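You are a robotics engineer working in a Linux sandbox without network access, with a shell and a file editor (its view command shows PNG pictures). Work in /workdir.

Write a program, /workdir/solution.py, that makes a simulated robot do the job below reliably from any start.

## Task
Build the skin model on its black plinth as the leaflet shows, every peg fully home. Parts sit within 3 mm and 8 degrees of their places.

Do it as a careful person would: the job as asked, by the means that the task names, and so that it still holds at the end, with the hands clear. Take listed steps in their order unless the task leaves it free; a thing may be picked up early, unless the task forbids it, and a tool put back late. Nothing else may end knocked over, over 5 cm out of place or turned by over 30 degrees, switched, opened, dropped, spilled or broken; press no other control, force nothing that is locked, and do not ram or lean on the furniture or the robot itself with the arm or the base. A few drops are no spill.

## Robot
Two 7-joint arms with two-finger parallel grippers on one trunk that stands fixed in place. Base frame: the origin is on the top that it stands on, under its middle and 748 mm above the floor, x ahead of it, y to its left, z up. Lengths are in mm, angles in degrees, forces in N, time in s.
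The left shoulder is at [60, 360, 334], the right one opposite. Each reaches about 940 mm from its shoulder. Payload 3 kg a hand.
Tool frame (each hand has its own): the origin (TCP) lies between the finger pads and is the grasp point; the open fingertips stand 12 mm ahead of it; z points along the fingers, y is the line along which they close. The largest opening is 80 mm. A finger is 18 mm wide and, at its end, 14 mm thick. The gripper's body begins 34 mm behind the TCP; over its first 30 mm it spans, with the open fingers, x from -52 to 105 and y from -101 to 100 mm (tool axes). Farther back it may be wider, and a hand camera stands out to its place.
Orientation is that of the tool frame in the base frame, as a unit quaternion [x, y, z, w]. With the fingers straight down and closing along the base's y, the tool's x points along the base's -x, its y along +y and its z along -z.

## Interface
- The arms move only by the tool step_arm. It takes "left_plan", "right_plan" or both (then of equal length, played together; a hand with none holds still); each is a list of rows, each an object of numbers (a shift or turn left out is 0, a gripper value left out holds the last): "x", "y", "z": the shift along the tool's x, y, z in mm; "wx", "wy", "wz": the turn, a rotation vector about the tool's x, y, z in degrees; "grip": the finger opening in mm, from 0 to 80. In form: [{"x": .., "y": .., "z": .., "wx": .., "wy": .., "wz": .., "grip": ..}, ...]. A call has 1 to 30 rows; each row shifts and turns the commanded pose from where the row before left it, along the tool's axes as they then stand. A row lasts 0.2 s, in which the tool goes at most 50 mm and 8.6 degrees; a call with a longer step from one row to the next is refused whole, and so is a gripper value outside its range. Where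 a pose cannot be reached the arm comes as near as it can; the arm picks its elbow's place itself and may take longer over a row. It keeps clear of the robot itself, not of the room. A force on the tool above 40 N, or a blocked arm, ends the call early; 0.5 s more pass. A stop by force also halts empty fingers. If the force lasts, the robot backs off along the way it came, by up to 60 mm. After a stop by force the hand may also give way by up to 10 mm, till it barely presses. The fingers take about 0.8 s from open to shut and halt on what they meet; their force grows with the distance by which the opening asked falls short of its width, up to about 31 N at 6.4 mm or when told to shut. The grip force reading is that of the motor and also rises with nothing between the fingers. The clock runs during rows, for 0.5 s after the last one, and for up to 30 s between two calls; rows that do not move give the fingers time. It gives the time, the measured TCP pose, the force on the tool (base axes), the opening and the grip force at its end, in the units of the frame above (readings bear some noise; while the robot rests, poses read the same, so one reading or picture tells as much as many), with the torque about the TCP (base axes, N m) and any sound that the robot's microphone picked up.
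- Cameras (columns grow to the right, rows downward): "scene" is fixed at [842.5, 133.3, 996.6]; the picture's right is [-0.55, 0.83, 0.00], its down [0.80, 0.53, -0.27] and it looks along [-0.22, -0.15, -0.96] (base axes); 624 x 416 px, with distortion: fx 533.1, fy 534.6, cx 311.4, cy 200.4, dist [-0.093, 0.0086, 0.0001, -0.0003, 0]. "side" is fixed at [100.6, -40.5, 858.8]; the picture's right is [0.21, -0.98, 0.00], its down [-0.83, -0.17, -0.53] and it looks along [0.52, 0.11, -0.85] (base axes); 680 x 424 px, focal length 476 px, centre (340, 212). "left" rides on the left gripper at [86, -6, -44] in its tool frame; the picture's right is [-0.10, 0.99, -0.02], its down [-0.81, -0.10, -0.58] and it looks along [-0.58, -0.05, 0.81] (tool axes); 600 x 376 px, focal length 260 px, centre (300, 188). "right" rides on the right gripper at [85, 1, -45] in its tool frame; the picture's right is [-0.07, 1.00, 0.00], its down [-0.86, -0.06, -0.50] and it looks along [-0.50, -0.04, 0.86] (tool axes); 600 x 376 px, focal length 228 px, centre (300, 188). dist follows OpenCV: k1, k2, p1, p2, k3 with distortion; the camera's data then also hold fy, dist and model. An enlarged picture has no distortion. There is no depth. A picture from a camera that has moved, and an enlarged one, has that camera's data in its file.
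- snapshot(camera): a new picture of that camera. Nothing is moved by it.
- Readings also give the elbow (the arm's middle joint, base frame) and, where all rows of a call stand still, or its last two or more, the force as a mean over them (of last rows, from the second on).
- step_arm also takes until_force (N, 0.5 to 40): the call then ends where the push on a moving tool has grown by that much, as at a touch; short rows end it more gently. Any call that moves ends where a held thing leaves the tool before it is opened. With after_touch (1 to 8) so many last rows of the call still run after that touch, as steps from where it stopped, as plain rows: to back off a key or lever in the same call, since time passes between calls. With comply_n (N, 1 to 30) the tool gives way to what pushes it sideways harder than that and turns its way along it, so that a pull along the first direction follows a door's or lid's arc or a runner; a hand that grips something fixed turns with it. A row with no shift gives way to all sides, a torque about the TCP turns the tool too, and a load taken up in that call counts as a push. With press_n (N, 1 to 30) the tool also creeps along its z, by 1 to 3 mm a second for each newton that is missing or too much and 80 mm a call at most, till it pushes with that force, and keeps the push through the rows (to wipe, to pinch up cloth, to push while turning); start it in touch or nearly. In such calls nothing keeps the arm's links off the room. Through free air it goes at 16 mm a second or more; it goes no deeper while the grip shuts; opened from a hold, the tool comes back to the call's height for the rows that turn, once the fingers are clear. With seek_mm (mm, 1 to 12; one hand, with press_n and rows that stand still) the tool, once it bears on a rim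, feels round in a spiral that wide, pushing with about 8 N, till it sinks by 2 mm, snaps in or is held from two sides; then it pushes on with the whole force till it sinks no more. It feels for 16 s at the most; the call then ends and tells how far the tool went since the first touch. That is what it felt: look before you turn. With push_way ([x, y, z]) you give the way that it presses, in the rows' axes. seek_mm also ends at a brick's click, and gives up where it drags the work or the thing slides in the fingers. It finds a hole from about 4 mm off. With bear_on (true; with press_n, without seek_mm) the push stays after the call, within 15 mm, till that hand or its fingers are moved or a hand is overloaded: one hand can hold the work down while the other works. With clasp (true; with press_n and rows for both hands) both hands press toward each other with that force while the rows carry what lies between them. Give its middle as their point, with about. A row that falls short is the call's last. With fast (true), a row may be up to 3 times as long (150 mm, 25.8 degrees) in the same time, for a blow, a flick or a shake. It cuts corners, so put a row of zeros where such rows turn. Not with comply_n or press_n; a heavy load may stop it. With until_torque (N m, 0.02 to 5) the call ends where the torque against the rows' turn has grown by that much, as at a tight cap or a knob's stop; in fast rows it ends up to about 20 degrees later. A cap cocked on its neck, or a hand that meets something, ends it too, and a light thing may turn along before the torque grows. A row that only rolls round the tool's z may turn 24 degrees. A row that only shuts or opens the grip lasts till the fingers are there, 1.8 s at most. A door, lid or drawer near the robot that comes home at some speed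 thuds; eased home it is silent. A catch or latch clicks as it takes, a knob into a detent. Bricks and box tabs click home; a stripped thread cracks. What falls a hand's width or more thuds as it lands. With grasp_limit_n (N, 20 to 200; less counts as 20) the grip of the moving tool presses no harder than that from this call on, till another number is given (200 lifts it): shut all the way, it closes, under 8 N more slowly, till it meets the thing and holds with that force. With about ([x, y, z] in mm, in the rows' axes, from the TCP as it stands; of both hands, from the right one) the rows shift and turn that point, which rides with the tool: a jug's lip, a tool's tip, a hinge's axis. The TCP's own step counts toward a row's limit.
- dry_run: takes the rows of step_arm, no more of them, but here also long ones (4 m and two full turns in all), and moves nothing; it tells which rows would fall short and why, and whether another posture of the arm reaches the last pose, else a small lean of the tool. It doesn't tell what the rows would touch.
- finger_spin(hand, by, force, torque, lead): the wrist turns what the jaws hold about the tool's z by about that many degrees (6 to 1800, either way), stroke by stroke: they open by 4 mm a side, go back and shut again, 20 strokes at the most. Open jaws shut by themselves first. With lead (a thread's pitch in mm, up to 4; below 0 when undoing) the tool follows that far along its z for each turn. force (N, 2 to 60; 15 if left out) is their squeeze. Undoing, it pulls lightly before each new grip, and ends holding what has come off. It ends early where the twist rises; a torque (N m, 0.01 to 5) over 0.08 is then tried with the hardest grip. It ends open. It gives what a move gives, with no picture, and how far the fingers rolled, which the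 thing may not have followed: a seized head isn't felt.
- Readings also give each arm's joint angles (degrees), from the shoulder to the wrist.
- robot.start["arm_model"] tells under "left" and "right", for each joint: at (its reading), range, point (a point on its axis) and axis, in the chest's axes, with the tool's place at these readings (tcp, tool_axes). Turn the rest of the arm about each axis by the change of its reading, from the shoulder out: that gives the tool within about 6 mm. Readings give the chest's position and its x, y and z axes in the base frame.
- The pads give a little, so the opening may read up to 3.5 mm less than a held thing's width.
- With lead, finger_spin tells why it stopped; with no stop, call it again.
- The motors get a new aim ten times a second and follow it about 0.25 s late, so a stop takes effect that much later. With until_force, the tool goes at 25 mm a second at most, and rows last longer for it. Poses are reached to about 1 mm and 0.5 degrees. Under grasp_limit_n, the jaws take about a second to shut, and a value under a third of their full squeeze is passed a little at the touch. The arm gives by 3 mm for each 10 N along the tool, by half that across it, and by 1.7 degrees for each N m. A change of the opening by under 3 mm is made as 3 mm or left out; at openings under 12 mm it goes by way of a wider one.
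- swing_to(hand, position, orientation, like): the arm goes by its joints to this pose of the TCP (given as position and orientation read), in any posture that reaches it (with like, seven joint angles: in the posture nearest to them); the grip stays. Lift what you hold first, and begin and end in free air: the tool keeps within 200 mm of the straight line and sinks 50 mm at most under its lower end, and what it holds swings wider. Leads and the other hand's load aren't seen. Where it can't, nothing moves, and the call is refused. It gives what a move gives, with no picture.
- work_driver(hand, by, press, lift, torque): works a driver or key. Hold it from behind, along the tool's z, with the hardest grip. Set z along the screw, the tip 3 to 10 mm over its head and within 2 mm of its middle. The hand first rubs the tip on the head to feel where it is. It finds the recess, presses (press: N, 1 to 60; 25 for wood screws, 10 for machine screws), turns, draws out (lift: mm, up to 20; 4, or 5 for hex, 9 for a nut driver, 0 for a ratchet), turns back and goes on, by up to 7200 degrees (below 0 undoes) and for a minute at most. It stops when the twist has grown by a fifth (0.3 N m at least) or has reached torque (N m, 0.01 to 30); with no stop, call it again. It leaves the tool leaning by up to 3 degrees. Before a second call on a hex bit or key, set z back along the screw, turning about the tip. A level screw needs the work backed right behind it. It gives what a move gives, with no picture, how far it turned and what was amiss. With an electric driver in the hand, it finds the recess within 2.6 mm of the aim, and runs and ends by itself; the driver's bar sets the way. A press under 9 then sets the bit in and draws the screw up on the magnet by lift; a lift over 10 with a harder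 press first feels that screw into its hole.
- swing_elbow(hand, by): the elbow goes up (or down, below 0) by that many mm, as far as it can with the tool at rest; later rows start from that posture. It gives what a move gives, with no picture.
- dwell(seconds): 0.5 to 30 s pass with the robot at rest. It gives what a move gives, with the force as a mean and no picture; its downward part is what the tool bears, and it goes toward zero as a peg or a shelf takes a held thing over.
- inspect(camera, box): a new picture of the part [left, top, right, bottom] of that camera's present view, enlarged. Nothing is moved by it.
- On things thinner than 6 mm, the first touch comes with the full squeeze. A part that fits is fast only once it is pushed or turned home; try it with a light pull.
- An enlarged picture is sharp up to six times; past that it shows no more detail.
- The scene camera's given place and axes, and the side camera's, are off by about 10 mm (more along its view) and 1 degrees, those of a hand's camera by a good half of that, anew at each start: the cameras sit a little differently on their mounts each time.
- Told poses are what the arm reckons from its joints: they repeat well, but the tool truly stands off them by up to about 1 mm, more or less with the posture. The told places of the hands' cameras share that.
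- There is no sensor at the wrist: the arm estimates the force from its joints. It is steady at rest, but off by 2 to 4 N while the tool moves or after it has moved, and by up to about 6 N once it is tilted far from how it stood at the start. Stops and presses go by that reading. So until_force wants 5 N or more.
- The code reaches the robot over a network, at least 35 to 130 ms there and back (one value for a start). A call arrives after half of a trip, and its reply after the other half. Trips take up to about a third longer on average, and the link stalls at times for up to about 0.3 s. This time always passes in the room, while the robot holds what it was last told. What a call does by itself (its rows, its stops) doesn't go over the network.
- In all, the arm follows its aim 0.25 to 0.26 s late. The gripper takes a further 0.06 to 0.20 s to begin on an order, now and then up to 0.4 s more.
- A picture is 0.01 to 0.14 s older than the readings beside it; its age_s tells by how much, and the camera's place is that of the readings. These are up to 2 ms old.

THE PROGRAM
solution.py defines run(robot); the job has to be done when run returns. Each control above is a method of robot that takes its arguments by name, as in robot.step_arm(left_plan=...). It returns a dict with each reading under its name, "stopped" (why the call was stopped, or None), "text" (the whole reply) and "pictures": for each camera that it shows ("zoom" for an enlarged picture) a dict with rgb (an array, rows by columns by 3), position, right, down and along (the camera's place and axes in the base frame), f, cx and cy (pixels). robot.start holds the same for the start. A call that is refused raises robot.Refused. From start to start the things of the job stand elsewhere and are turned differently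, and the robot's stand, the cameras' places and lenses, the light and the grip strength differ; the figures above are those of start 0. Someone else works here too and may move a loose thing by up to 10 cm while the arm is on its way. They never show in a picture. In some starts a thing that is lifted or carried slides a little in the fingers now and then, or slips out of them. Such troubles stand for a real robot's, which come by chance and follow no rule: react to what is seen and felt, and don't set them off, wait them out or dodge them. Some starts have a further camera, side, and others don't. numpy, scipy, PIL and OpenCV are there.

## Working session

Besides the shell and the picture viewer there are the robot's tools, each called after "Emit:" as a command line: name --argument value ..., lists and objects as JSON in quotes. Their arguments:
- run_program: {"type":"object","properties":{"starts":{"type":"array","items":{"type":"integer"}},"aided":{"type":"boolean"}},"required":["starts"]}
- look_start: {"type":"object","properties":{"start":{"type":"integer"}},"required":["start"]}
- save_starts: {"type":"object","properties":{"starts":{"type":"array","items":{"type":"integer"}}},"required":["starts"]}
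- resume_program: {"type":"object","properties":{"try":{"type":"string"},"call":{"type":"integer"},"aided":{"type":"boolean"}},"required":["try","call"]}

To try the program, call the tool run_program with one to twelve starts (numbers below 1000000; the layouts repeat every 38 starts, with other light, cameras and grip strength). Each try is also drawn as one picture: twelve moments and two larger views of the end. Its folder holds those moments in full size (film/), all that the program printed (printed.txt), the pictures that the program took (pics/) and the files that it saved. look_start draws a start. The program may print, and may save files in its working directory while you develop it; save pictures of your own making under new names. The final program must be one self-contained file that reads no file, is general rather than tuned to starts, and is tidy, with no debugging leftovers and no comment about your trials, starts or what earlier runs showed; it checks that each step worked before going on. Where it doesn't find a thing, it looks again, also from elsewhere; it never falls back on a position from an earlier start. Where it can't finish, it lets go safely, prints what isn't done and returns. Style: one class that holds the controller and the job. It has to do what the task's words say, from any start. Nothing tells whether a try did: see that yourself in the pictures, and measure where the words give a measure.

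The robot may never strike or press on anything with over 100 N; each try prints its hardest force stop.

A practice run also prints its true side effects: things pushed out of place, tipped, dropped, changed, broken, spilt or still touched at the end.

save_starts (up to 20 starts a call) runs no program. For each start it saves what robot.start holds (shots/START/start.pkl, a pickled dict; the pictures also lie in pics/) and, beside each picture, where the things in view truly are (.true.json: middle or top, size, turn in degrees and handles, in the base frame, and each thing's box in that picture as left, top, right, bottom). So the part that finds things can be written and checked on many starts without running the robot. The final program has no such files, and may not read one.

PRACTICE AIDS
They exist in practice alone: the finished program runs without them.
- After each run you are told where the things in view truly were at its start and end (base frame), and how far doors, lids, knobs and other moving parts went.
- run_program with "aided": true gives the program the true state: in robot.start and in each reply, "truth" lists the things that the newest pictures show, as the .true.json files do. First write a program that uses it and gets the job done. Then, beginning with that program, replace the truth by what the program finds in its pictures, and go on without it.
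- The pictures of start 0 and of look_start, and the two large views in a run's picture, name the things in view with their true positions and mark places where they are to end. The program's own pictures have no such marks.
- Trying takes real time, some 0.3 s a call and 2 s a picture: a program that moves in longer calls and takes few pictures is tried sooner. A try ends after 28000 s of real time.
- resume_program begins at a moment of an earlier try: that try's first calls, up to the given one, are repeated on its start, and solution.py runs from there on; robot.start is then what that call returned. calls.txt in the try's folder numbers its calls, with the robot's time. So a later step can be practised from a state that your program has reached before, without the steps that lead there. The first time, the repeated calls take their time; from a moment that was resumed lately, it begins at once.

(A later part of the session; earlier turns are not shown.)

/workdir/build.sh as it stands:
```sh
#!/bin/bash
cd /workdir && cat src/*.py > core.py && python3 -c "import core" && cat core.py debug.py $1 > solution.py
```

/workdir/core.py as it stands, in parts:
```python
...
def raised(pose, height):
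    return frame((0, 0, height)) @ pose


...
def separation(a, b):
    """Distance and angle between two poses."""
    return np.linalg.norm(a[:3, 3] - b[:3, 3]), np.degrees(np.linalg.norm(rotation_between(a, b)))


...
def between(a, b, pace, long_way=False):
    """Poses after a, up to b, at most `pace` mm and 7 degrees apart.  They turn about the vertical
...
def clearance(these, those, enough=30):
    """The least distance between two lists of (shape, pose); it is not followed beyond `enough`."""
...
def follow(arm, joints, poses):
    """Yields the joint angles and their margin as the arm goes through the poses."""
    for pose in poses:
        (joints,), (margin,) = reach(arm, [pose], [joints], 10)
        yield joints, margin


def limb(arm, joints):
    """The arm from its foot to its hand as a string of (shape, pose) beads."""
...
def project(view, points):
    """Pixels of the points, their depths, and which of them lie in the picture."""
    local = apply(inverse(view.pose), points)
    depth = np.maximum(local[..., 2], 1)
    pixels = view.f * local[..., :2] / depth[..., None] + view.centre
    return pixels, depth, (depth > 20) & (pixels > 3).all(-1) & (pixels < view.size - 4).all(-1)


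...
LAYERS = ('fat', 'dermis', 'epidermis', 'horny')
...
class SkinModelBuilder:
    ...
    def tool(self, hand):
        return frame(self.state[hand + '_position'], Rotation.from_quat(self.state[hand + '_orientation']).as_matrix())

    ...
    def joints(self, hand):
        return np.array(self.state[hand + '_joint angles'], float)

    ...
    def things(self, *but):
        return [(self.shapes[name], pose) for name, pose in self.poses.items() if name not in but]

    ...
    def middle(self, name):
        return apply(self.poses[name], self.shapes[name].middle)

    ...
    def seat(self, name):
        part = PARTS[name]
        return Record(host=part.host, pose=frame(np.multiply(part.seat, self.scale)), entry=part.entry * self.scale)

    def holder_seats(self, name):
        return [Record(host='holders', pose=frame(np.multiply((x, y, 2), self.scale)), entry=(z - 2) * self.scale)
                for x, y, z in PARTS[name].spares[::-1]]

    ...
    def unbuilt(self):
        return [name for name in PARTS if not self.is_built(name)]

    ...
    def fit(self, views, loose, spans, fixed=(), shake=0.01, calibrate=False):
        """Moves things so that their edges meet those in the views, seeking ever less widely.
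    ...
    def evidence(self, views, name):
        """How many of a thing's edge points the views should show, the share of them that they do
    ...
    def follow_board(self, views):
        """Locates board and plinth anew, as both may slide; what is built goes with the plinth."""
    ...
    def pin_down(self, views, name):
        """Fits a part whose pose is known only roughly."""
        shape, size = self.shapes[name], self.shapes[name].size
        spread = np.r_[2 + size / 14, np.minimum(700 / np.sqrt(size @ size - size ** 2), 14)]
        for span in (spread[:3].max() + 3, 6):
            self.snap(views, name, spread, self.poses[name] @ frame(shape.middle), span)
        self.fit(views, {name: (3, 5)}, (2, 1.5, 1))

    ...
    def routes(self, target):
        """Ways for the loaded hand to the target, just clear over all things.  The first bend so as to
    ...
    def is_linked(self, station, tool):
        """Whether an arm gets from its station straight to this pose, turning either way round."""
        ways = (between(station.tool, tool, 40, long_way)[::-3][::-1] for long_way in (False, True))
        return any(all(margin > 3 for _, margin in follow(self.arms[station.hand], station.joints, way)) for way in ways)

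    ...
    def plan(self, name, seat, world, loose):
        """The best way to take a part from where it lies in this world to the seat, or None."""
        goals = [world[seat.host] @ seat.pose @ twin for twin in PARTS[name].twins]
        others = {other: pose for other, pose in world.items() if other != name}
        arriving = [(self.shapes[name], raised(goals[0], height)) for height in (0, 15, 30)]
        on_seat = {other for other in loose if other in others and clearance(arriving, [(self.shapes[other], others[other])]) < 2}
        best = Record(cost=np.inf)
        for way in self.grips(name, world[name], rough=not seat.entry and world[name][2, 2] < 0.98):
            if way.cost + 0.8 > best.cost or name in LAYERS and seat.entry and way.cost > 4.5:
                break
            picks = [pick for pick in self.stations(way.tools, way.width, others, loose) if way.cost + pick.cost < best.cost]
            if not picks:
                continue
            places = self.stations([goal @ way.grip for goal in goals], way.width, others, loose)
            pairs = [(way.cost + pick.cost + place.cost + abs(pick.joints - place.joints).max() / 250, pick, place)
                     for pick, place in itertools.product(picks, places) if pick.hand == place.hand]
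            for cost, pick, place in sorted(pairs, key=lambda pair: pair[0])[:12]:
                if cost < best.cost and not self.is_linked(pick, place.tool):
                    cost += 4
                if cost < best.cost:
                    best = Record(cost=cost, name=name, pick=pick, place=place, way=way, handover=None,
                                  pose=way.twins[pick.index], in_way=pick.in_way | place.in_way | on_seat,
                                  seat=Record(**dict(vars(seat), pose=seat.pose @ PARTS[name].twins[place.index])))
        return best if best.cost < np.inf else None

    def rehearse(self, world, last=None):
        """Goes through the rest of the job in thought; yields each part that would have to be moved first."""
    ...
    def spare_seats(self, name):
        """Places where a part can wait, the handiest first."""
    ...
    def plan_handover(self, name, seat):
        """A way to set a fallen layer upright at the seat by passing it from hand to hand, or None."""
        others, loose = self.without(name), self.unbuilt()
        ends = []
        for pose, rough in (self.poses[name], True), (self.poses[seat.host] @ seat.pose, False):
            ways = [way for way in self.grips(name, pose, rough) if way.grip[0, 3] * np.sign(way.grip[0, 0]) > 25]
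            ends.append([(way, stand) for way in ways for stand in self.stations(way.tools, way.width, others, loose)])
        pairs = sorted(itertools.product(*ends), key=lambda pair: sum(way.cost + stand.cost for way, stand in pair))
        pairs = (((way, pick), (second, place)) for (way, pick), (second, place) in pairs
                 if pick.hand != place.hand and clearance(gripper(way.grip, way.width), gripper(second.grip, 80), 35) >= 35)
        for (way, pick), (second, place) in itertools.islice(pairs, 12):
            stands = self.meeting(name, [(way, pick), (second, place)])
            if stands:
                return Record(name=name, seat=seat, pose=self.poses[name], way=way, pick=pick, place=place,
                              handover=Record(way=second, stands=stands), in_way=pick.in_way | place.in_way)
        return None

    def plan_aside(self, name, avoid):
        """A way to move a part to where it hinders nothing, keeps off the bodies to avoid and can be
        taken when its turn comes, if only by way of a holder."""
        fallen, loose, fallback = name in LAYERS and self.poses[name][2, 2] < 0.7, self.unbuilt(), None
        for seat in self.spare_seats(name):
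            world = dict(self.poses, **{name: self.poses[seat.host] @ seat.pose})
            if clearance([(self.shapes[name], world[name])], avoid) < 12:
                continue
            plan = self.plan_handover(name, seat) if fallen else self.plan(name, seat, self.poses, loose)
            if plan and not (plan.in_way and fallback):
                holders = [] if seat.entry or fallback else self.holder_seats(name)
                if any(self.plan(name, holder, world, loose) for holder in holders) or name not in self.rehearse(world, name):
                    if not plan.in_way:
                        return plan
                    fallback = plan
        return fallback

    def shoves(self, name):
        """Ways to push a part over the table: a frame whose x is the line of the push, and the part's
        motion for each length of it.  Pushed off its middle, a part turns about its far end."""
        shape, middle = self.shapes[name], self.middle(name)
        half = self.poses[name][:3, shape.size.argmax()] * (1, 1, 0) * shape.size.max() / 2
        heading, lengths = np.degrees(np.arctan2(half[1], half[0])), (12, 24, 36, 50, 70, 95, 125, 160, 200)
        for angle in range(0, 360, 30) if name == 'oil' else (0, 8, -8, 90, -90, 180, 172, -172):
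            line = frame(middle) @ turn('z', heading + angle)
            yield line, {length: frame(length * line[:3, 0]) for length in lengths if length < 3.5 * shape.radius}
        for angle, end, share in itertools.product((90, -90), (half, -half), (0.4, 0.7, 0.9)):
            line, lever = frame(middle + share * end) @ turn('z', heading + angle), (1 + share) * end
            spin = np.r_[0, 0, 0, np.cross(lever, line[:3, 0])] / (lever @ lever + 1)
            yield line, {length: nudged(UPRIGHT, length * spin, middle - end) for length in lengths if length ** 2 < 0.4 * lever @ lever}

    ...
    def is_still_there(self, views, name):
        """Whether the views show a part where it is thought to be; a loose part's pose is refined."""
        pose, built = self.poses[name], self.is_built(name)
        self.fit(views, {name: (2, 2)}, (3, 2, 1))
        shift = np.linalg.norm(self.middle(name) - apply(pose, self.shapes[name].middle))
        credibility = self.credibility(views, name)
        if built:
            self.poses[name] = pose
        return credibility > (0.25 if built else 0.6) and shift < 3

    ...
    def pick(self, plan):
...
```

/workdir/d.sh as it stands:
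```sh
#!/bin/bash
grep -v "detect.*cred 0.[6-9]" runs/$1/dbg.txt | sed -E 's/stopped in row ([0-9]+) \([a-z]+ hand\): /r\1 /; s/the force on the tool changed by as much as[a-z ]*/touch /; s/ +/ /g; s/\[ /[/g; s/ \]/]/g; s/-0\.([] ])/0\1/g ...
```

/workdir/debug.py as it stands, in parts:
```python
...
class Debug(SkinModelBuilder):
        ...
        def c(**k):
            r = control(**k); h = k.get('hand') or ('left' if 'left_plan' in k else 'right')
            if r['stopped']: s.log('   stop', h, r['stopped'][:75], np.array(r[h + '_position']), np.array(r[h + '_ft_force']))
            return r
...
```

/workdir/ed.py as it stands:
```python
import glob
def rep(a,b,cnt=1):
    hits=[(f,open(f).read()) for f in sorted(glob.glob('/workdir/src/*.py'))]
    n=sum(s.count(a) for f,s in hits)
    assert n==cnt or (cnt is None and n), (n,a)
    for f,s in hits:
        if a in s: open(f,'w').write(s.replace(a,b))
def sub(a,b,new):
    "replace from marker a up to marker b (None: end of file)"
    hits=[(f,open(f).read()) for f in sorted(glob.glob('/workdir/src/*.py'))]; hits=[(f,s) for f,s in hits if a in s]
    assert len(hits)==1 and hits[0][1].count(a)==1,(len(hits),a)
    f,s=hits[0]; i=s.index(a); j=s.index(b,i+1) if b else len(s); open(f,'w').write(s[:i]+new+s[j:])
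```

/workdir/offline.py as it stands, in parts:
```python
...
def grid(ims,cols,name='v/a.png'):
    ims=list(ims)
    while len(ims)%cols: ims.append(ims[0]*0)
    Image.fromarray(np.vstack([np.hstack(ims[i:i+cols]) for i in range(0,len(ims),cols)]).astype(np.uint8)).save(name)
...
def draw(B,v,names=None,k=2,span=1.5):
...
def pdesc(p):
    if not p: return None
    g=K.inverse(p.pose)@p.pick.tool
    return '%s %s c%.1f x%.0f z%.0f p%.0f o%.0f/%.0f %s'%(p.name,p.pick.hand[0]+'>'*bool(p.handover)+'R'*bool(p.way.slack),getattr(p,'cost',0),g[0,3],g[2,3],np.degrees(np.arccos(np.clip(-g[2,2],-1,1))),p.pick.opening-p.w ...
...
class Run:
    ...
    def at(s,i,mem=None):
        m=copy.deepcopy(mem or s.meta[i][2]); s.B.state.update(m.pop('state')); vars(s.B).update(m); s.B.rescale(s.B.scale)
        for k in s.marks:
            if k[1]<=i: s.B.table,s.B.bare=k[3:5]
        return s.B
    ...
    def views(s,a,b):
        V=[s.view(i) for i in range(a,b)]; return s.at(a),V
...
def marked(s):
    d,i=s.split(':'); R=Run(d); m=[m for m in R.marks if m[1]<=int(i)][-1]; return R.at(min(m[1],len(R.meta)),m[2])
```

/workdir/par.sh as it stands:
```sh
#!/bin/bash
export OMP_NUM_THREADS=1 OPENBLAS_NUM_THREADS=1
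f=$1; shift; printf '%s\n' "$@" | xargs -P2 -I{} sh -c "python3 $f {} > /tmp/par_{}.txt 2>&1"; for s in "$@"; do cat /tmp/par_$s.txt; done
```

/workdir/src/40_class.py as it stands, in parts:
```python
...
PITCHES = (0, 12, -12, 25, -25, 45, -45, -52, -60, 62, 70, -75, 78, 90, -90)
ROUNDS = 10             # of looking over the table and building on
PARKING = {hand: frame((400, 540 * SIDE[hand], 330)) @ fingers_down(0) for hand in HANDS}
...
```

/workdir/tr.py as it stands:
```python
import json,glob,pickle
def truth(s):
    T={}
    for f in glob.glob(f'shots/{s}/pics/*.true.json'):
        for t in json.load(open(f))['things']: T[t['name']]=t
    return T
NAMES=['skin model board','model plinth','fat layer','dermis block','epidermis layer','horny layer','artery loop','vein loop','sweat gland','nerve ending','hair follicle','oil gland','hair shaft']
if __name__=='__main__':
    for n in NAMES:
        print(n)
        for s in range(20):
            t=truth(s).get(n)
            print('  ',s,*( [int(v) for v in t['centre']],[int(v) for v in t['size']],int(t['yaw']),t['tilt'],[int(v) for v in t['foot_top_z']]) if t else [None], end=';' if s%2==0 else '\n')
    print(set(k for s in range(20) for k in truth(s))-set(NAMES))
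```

```bash
cd /workdir && cat > a.py <<'EOF'
from offline import *
ims=[]
for d,i,n in (('018_start3',181,'hair'),('019_start14',189,'follicle')):
    R=Run(d); B,V=R.views(i-16,i); B.follow_board(V)
    p=B.poses[n]; e=B.evidence(V,n); print(vars(e)); B.fit(V,{n:(2,2)},(3,2,1)); print(vars(B.evidence(V,n)),K.separation(p,B.poses[n]))
    o=np.argsort([-B.evidence([v],n).count for v in V])[:6]
    for j in o:
        v=V[j]; im=draw(B,v,[n],3); c=(K.project(v,B.middle(n))[0]*3).astype(int); im=np.pad(im,((150,150),(150,150),(0,0))); ims.append(im[c[1]:c[1]+300,c[0]+50:c[0]+250])
    B.pin_down(V,n); print(vars(B.evidence(V,n)),K.separation(p,B.poses[n]))
grid(ims,6)
EOF
python3 a.py
```

```text
{'count': 511, 'edges': np.float64(0.24018309844892083), 'colour': np.float64(0.6960954869193011)}
{'count': 558, 'edges': np.float64(0.827831133041274), 'colour': np.float64(0.9124069363958593)} (np.float64(1.016156467341506), np.float64(1.3698956287385011))
{'count': 543, 'edges': np.float64(0.8293368557167373), 'colour': np.float64(0.9090196104369301)} (np.float64(0.9508262975095009), np.float64(6.209809610227367))
{'count': 1203, 'edges': np.float64(0.4050976675281023), 'colour': np.float64(0.3201834611109278)}
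{'count': 1236, 'edges': np.float64(0.6735101037511803), 'colour': np.float64(0.3480423704475476)} (np.float64(2.2381176007814036), np.float64(1.5251374664672885))
{'count': 1234, 'edges': np.float64(0.6856878093319848), 'colour': np.float64(0.3563852839620917)} (np.float64(2.558090620250584), np.float64(3.8328888938414294))
```

View /workdir/v/a.png

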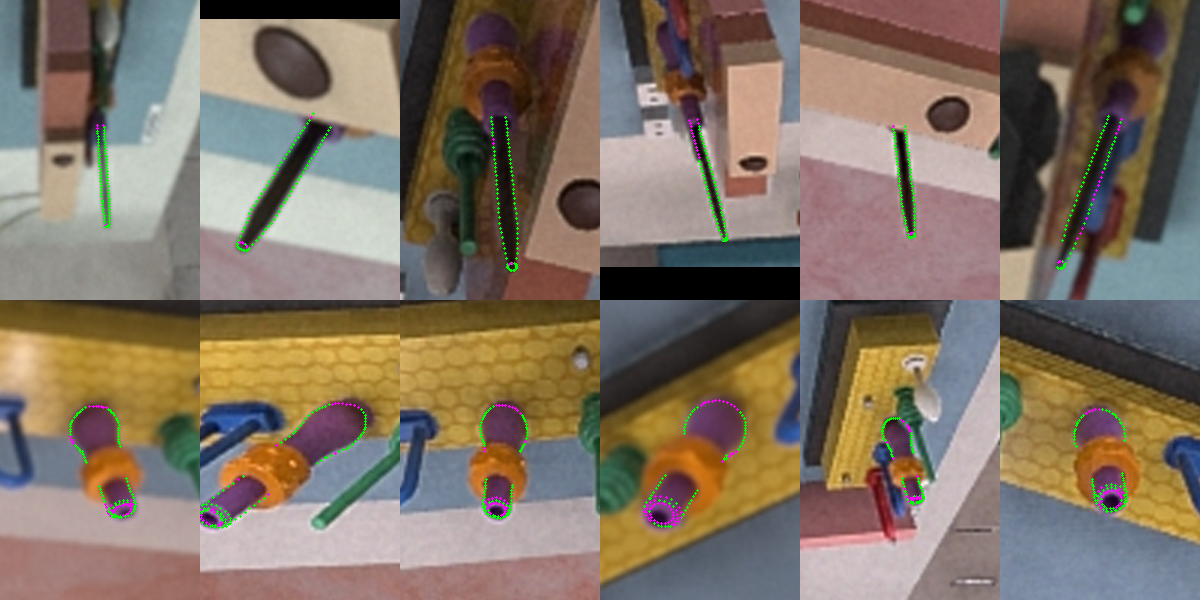

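```bash
cd /workdir && cat > a.py <<'EOF'
from ed import *
rep("return credibility > (0.25 if built else 0.6) and shift < 3","return credibility > 0.25 and shift < 4.5 if built else credibility > 0.6 and shift < 3")
EOF
python3 a.py && ./build.sh; for d in runs/01[89]_*; do grep -H -E "PLAN|route refused|no way to carry" $d/dbg.txt | awk '/PLAN/{if(n)print p,n,w; p=$0;n=0;w=""} /refused/{n++} /no way/{w="NOWAY"} END{if(n)print p,n,w}' | sed -E 's/ +/ /g; s/dbg.txt: ?[0-9]+ [0-9]+//'; done
```

```text
runs/018_start0/ #193 PLAN horny->epidermis l c1.4 x-0 z17 p0 o43/43 [630.8 489.8 -0.6] 5 
runs/018_start13/ #166 PLAN horny->epidermis r c2.9 x-0 z17 p25 o43/43 [ 503.4 -507. 8.8] 4 
runs/018_start16/ #104 PLAN artery->fat r c4.7 x0 z64 p62 o23/23 [ 588.9 -303.3 19.1] 5 
runs/018_start17/ #119 PLAN dermis->fat l c5.3 x-18 z63 p25 o44/44 [663.4 91.1 36.9] 5 
runs/018_start17/ #138 PLAN epidermis->dermis r c4.8 x-18 z19 p25 o44/44 [417.3 3.8 14.9] 5 
runs/018_start18/ #53 PLAN vein->fat l c10.7 x-0 z50 p45 o41/41 [544.6 388.5 5.5] 10 NOWAY
runs/018_start19/ #99 PLAN artery->table rR c6.7 x0 z34 p90 o34/42 [661.3 33.1 13.6] 5 
runs/018_start19/ #104 PLAN artery->fat r c9.2 x-0 z51 p52 o42/34 [ 490.9 -365.6 4.9] 5 
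runs/018_start19/ #124 PLAN artery->fat r c10.9 x-0 z51 p60 o42/34 [ 503.7 -302.8 12.5] 5 
runs/018_start3/ #16 PLAN epidermis->table l c5.5 x-10 z29 p0 o24/24 [345.3 -4. 14.1] 5 
runs/019_start10/ #16 PLAN epidermis->table l c13.2 x-9 z28 p12 o23/23 [302. 245.2 3.4] 60 NOWAY
runs/019_start12/ #16 PLAN epidermis->table l c7.1 x-10 z28 p0 o23/23 [373.1 -91.5 2.5] 5 
runs/019_start12/ #174 PLAN epidermis->table r>R c0.0 x-46 z3 p144 o47/43 [478.7 187.6 9.3] 10 NOWAY
runs/019_start14/ #189 PLAN hair->follicle l c6.4 x-13 z67 p52 o21/21 [522. 427.9 -0.9] 5 
runs/019_start19/ #110 PLAN follicle->fat l c8.5 x-13 z64 p45 o28/28 [493.2 389.7 9.7] 10 NOWAY
runs/019_start20/ #117 PLAN dermis->fat r c6.3 x34 z54 p12 o42/42 [ 666.6 -131.1 30.7] 5 
```

```bash
cd /workdir && cat > a.py <<'EOF'
from offline import *
for d,i,n in (('018_start18',53,'vein'),('019_start19',110,'follicle')):
    R=Run(d); B=R.at(i); p=B.plan(n,B.seat(n),B.poses,[]); print(pdesc(p),p.pick.joints,p.place.joints)
    h=p.pick.hand; arm=B.arms[h]; real=np.array(R.meta[i+3][2]['state'][h+'_joint angles']); print('real',real)
    for j in (p.pick.joints,real):
      for lw in (0,1):
        for st in (3,1):
            w=K.between(p.pick.tool,p.place.tool,40,lw)[::-st][::-1]; f=list(K.follow(arm,j,w)); print(lw,st,round(min(m for _,m in f),1),f[-1][0].round(), 'minj6',round(min(q[5] for q,_ in f)))
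print(arm.low,arm.high)
EOF
python3 a.py
```

```text
vein l c9.5 x0 z50 p70 o16/16  [ -16.18   28.56   10.    135.22   62.4    20.45 -133.61] [  66.6    40.04  -23.54  114.15 -112.89   42.8   -19.99]
real [-18.8  32.1   1.3 131.4  81.   49.6  23. ]
0 3 26.7 [ 97.  63. -60. 111. -98.  16.  -9.] minj6 16
0 1 9.2 [  57.   38.  -13.  115. -116.   48.  -23.] minj6 18
1 3 -6.6 [ 76.  41. -32. 122. 164.  42. -12.] minj6 8
1 1 -34.2 [102.  90. -63.  90. 157. -16. 119.] minj6 -16
0 3 -32.4 [102.  90. -63.  90. 157. -16. 119.] minj6 -33
0 1 -1.0 [102.  90. -62.  90. 155. -16. 119.] minj6 -16
1 3 -6.7 [ 74.  40. -31. 123. 164.  43. -13.] minj6 3
1 1 -34.2 [102.  90. -63.  90. 157. -16. 119.] minj6 -16
follicle l c8.5 x-13 z64 p45 o16/16  [-23.83  24.97   4.85 146.83 111.28  45.51   8.99] [ 79.16  43.72 -36.23 128.9   29.27 -19.45  21.05]
real [-14.2  25.5  -4.  146.8 111.9  48.7  11. ]
0 3 8.4 [ 93.  60. -68. 124. -54. -24. 111.] minj6 -24
0 1 -1.0 [  27.   29.    7.  118. -114.   23.  119.] minj6 6
1 3 -33.9 [ 77.  50. -51.  93. 164. -17. 119.] minj6 -33
1 1 -38.3 [ 73.  58. -52.  77. 164. -33. 119.] minj6 -33
0 3 9.7 [ 93.  59. -67. 124. -53. -23. 109.] minj6 -23
0 1 -1.0 [  27.   29.    7.  118. -114.   23.  119.] minj6 6
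1 3 -33.3 [ 77.  50. -51.  93. 164. -17. 119.] minj6 -33
1 1 -37.6 [ 73.  58. -52.  77. 164. -33. 119.] minj6 -33
[-164.  -99. -164.    6. -164.  -33. -209.] [164.  99. 164. 174. 164. 179. 119.]
```

```bash
cd /workdir && cat > a.py <<'EOF'
from ed import *
rep("between(station.tool, tool, 40, long_way)[::-3][::-1] for","between(station.tool, tool, 40, long_way) for")
rep("""                if cost < best.cost and not self.is_linked(pick, place.tool):
                    cost += 4
                if cost < best.cost:
                    best = Record(cost=cost, name=name, pick=pick, place=place, way=way, handover=None,
""","""                awkward = cost < best.cost and not self.is_linked(pick, place.tool)
                cost += 5 * awkward
                if cost < best.cost:
                    best = Record(cost=cost, name=name, pick=pick, place=place, way=way, awkward=awkward, handover=None,
""")
rep("""pose=self.poses[name], way=way, pick=pick, place=place,
""","""pose=self.poses[name], way=way, pick=pick, place=place, awkward=False,
""")
rep("""            if plan and not (plan.in_way and fallback):
""","""            flawless = plan and not plan.in_way and not plan.awkward
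            if flawless or plan and not fallback:
""")
rep("""                    if not plan.in_way:
                        return plan
""","""                    if flawless:
                        return plan
""")
EOF
python3 a.py && ./build.sh; cat t2.py; time ./par.sh t2.py 019_start10:16 019_start12:16 019_start19:110 018_start18:53 018_start3:16 019_start12:174 2>&1 | cut -c1-150 | grep -v "^$" | head -70
```

```text
from offline import *
import sys
def rig(B,out):
    def tr(p):
        B.poses[p.name]=B.poses[p.seat.host]@p.seat.pose
        aside=p.seat.host in('table','holders')
        if aside or p.cost>5.9: out.append(pdesc(p)+('->%s'%B.middle(p.name)[:2].round() if aside else ''))
    def dr(p):
        sh=(p.end-p.start.tool)[:3,3]; L=round(np.linalg.norm(sh)-3)
        line,m=min(((l,m) for l,m in B.shoves(p.name) if l[:3,0]@K.unit(sh)>.9999 and L in m),key=lambda o:abs((p.start.tool-o[0])[:3,3]@o[0][:3,1]))
        out.append('PUSH %s %s %s off%.0f z%.0f'%(p.name,p.start.hand[0],sh[:2].round(),np.linalg.norm(line[:3,3]-B.middle(p.name)),K.height_range(K.gripper(p.start.tool,0))[0]-K.height_range(B.thing(p.name))[0]))
        B.poses[p.name]=m[L]@B.poses[p.name]
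    B.transfer=tr; B.push=dr; B.survey=lambda:0
def sim(B,tag=''):
    t=time.time(); out=[]; rig(B,out)
    try: B.assemble()
    except K.Setback as e: out.append('FAIL '+str(e))
    print(tag,'%.0fs'%(time.time()-t),'; '.join(out),flush=True)
if __name__=='__main__':
    for s in sys.argv[1:]:
        if ':' in s:
            d,i=s.split(':'); R=Run(d); m=[m for m in R.marks if m[1]<=int(i)][-1]; sim(R.at(m[1],m[2]),s)
        else: sim(world(int(s)),s)
019_start10:16 57s epidermis l c13.2 x-9 z28 p12 o16/16 ->[488. 514.]; horny r c1.8 x-0 z16 p0 o16/16 ->[ 585. -299.]
019_start12:16 50s epidermis l c7.1 x-10 z28 p0 o16/16 ->[385. 302.]; horny l c1.3 x-0 z17 p0 o16/16 ->[626. 364.]
019_start19:110 21s follicle l c8.6 x-13 z64 p45 o16/16 ; epidermis l c8.9 x35 z18 p25 o16/16 
018_start18:53 20s vein l c9.5 x0 z50 p70 o16/16 
018_start3:16 69s epidermis l c5.5 x-10 z29 p0 o16/16 ->[488. 392.]; horny l c0.4 x-0 z14 p0 o16/16 ->[549. 487.]
Traceback (most recent call last):
  File "/workdir/t2.py", line 22, in <module>
    d,i=s.split(':'); R=Run(d); m=[m for m in R.marks if m[1]<=int(i)][-1]; sim(R.at(m[1],m[2]),s)
                                                                            ~~~^^^^^^^^^^^^^^^^^^^
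  File "/workdir/t2.py", line 16, in sim
    try: B.assemble()
         ~~~~~~~~~~^^
  File "/workdir/core.py", line 1804, in assemble
    self.set_aside(hindrance)
    ~~~~~~~~~~~~~~^^^^^^^^^^^
  File "/workdir/core.py", line 1793, in set_aside
    self.transfer(plan)
    ~~~~~~~~~~~~~^^^^^^
  File "/workdir/t2.py", line 7, in tr
    if aside or p.cost>5.9: out.append(pdesc(p)+('->%s'%B.middle(p.name)[:2].round() if aside else ''))
                ^^^^^^
AttributeError: 'types.SimpleNamespace' object has no attribute 'cost'
real	5m32.621s
user	7m52.422s
sys	0m0.422s
```

```bash
cd /workdir && sed -i 's/p.cost>5.9/getattr(p,"cost",9)>5.9/' t2.py; ./d.sh 019_start10 | uniq -c | sed -n 1,32p; cat > a.py <<'EOF'
from offline import *
R=Run('019_start10'); B=marked('019_start10:16'); n='epidermis'
p=B.plan_aside(n,[]); print(pdesc(p),p.awkward,p.pick.cost,p.place.cost,p.pick.joints,p.place.joints)
h='left'; print(np.array(R.meta[19][2]['state'][h+'_joint angles']))
B=R.at(19); B.state[h+'_finger_gap']=7; B.load=K.Record(name=n,hand=h,pose=K.inverse(B.tool(h))@B.poses[n]); arm=B.arms[h]
for r in B.routes(K.raised(p.place.tool,20)):
    f=list(K.follow(arm,B.joints(h),r)); print(len(r),[ (i,round(m),round(K.clearance(K.limb(arm,j)[K.WRIST],B.things(),5))) for i,(j,m) in enumerate(f) if m<2 or K.clearance(K.limb(arm,j)[K.WRIST],B.things(),5)<-5][:4])
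EOF
python3 a.py
```

```text
      1 #0 survey
      1 #16 surveyed; missing [] next 'fat'
      1 #16 PLAN epidermis->table l c13.2 x-9 z28 p12 o23/23 [302 245.2 3.4]
      1 #17 close [0 .3 -.1 .9 .1 0] .94
      1 #19 close [0 -.1 -.1 -.4 0 0] .94
      1 #19 stop left r7 touch [302.5 254.6 20.9] [.2 -.1 1.1]
      1 #20 grasp 5.9 7.2 ev .84 204
     10 #20 route refused
      1 #20 SETBACK there is no way to carry the epidermis layer
     10 #20 route refused
      1 #20 SETBACK there is no way to carry the epidermis layer
     10 #20 route refused
      1 #20 SETBACK there is no way to carry the epidermis layer
     10 #20 route refused
      1 #20 SETBACK there is no way to carry the epidermis layer
     10 #20 route refused
      1 #20 SETBACK there is no way to carry the epidermis layer
     10 #20 route refused
      1 #20 SETBACK there is no way to carry the epidermis layer
      1 #20 stop left r1 touch [302.1 254.9 22] [-.6 .9 -1.4]
      1 #20 survey
      1 #36 surveyed; missing [] next 'fat'
      1 #36 PLAN epidermis->table r c6.1 x-9 z27 p0 o23/23 [302.2 245.1 3.5]
      1 #37 close [-.5 0 -.2 1.1 0 0] .91
      1 #39 close [.1 -.4 -1.4 -.5 .1 0] .78
      1 #39 stop right r6 touch [300.6 255.5 20.1] [.5 .4 .2]
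      1 #40 grasp 5.9 7.2 ev .70 229
      1 #40 stop right r13 touch [560.7 -300.5 20.5] [1 1.1 .1]
      1 #41 close [-.2 -.4 1.1 -.2 -.1 0] .92
      1 #41 PLAN horny->table l c4.8 x-33 z16 p12 o42/42 [435.5 133.8 7.5]
      1 #42 close [-.1 .7 -.1 -.2 .1 0] .97
      1 #44 close [0 -.7 -.3 -.9 .1 0] .88
epidermis l c13.2 x-9 z28 p12 o16/16  False 7.3027334991325565 0.07843684374875337 [  23.04   12.13    5.76  167.78   43.13   11.81 -175.02] [ -27.47   26.78    5.82  134.89   -6.36   30.61 -177.12]
[   2.7   12.3   21.2  169.8   24.9    8.6 -161.9]
22 [(0, 1, 5), (1, 2, 5)]
22 [(0, 1, 5), (1, 2, 5)]
22 [(0, 1, 5)]
22 [(0, 1, 5), (1, 0, 5), (2, -1, 5), (3, -1, 5)]
22 [(0, 1, 5)]
53 [(0, 1, 5), (1, 1, 5), (2, 1, 5), (3, 2, 5)]
53 [(0, 1, 5), (1, 1, 5), (2, 1, 5), (3, 1, 5)]
53 [(0, 1, 5), (1, 1, 5), (2, 2, 5), (4, 2, 5)]
53 [(0, 1, 5), (1, 0, 5), (2, -1, 5), (3, -1, 5)]
53 [(0, 1, 5), (1, 2, 5), (40, -1, 5), (41, -1, 5)]
```

```bash
cd /workdir && cat > a.py <<'EOF'
from ed import *
rep("""                awkward = cost < best.cost and not self.is_linked(pick, place.tool)
                cost += 5 * awkward
""","""                if cost < best.cost and not self.is_linked(pick, place.tool):
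                    cost += 5
""")
rep(" awkward=awkward,","")
rep("""                return Record(name=name, seat=seat, pose=self.poses[name], way=way, pick=pick, place=place, awkward=False,
                              handover=Record(way=second, stands=stands), in_way=pick.in_way | place.in_way)
""","""                return Record(cost=way.cost + pick.cost + place.cost, name=name, pick=pick, place=place, way=way,
                              handover=Record(way=second, stands=stands), pose=self.poses[name],
                              in_way=pick.in_way | place.in_way, seat=seat)
""")
sub("        fallen, loose, fallback =","    def shoves(","""        fallen, loose, best = name in LAYERS and self.poses[name][2, 2] < 0.7, self.unbuilt(), None
        for seat in self.spare_seats(name):
            world = dict(self.poses, **{name: self.poses[seat.host] @ seat.pose})
            if clearance([(self.shapes[name], world[name])], avoid) < 12:
                continue
            plan = self.plan_handover(name, seat) if fallen else self.plan(name, seat, self.poses, loose)
            if plan and (not best or (len(plan.in_way), plan.cost + 2) < (len(best.in_way), best.cost)):
                holders = [] if seat.entry or best and best.seat.entry else self.holder_seats(name)
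                if any(self.plan(name, holder, world, loose) for holder in holders) or name not in self.rehearse(world, name):
                    best = plan
                    if not plan.in_way and plan.cost < plan.way.cost + 5:
                        break
        return best

""")
EOF
python3 a.py && ./build.sh; cat mc.py; time ./par.sh t2.py 019_start10:16 019_start12:174 2>&1 | cut -c1-250 | grep -v "^$" | head -70
```

```text
from t2 import *
F=firsts()
def scene(seed):
    g=np.random.default_rng(seed); s,d=F[g.integers(len(F))]; R=Run(d); B=R.at(R.marks[0][1],R.marks[0][2])
    names=list(K.PARTS); n=names[seed%11]
    for m in names[:seed%11]: st=B.seat(m); B.poses[m]=B.poses[st.host]@st.pose
    for m in ('horny','epidermis'):
        if m!=n and m in B.poses and not B.is_built(m) and g.random()<.6: del B.poses[m]
    sh=B.shapes[n]; B.bare=B.bare|(B.table&(K.skyline([(B.shapes[m],p) for m,p in R.marks[0][2]['poses'].items() if m in K.PARTS],25)>-50))
    while 1:
        rest=K.turn('x',g.choice([0,0,0,90,-90,180])) if n in K.LAYERS or n=='oil' else K.turn('x',90)
        if n=='fat' and abs(rest[2,2])<.5: continue
        if n not in K.LAYERS and n!='oil':
            rest=min((K.turn('x',a) for a in np.arange(78,102,.5)),key=lambda r:-K.apply(r,sh.corners-sh.middle)[:,2].min())
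        P=B.poses['plinth']@K.frame((g.uniform(-230,380),g.uniform(-110,260),0)); P=K.frame(P[:3,3])@K.turn('z',g.uniform(0,360) if g.random()<.6 else 90+180*g.integers(2)+g.normal()*12)@rest@K.frame(-sh.middle)
        on=(abs(K.apply(K.inverse(B.poses['board'])@P,sh.middle)[:2])<B.shapes['board'].high[:2]).all()
        P=K.raised(P,B.table_height()+on*8*B.scale-K.height_range([(sh,P)])[0]); B.poses[n]=P
        c=K.clearance(B.thing(n),B.things(n,'board','table'))
        if 0<c<20 and K.clearance([(sh,K.raised(P,1.5))],B.thing('board'))>0: return B,n,s
if __name__=='__main__':
  for seed in map(int,sys.argv[1:]):
    B,n,s=scene(seed); t=time.time(); out=[]; rig(B,out); up=B.poses[n][2,2]
    try:
        for k in range(7):
            p=B.plan(n,B.seat(n),B.poses,[m for m in B.unbuilt() if m!=n])
            if p and not p.in_way: out.append('OK c%.0f'%p.cost); break
            B.set_aside(min(p.in_way) if p else n)
        else: out.append('FAIL loop')
    except K.Setback as e: out.append('FAIL '+str(e)[35:])
    print(seed,n,'up%.0f'%up,'%.0fs'%(time.time()-t),'; '.join(o if o[0] in 'POF' else ' '.join(o.split()[:2]) for o in out),flush=True)
019_start10:16 77s epidermis r c6.6 x-9 z27 p0 o16/16 ->[ 532. -323.]; horny l c4.8 x-33 z16 p12 o16/16 ->[506. 501.]
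019_start12:174 261s epidermis r>R c6.0 x-46 z3 p144 o16/12 
real	4m21.653s
user	5m37.142s
sys	0m0.112s
```

```bash
cd /workdir && sed -i 's/^ROUNDS = 10 /ROUNDS = 20 /' src/40_class.py && ./build.sh && cp -r src /tmp/src_run20
```

```text
(no output)
```

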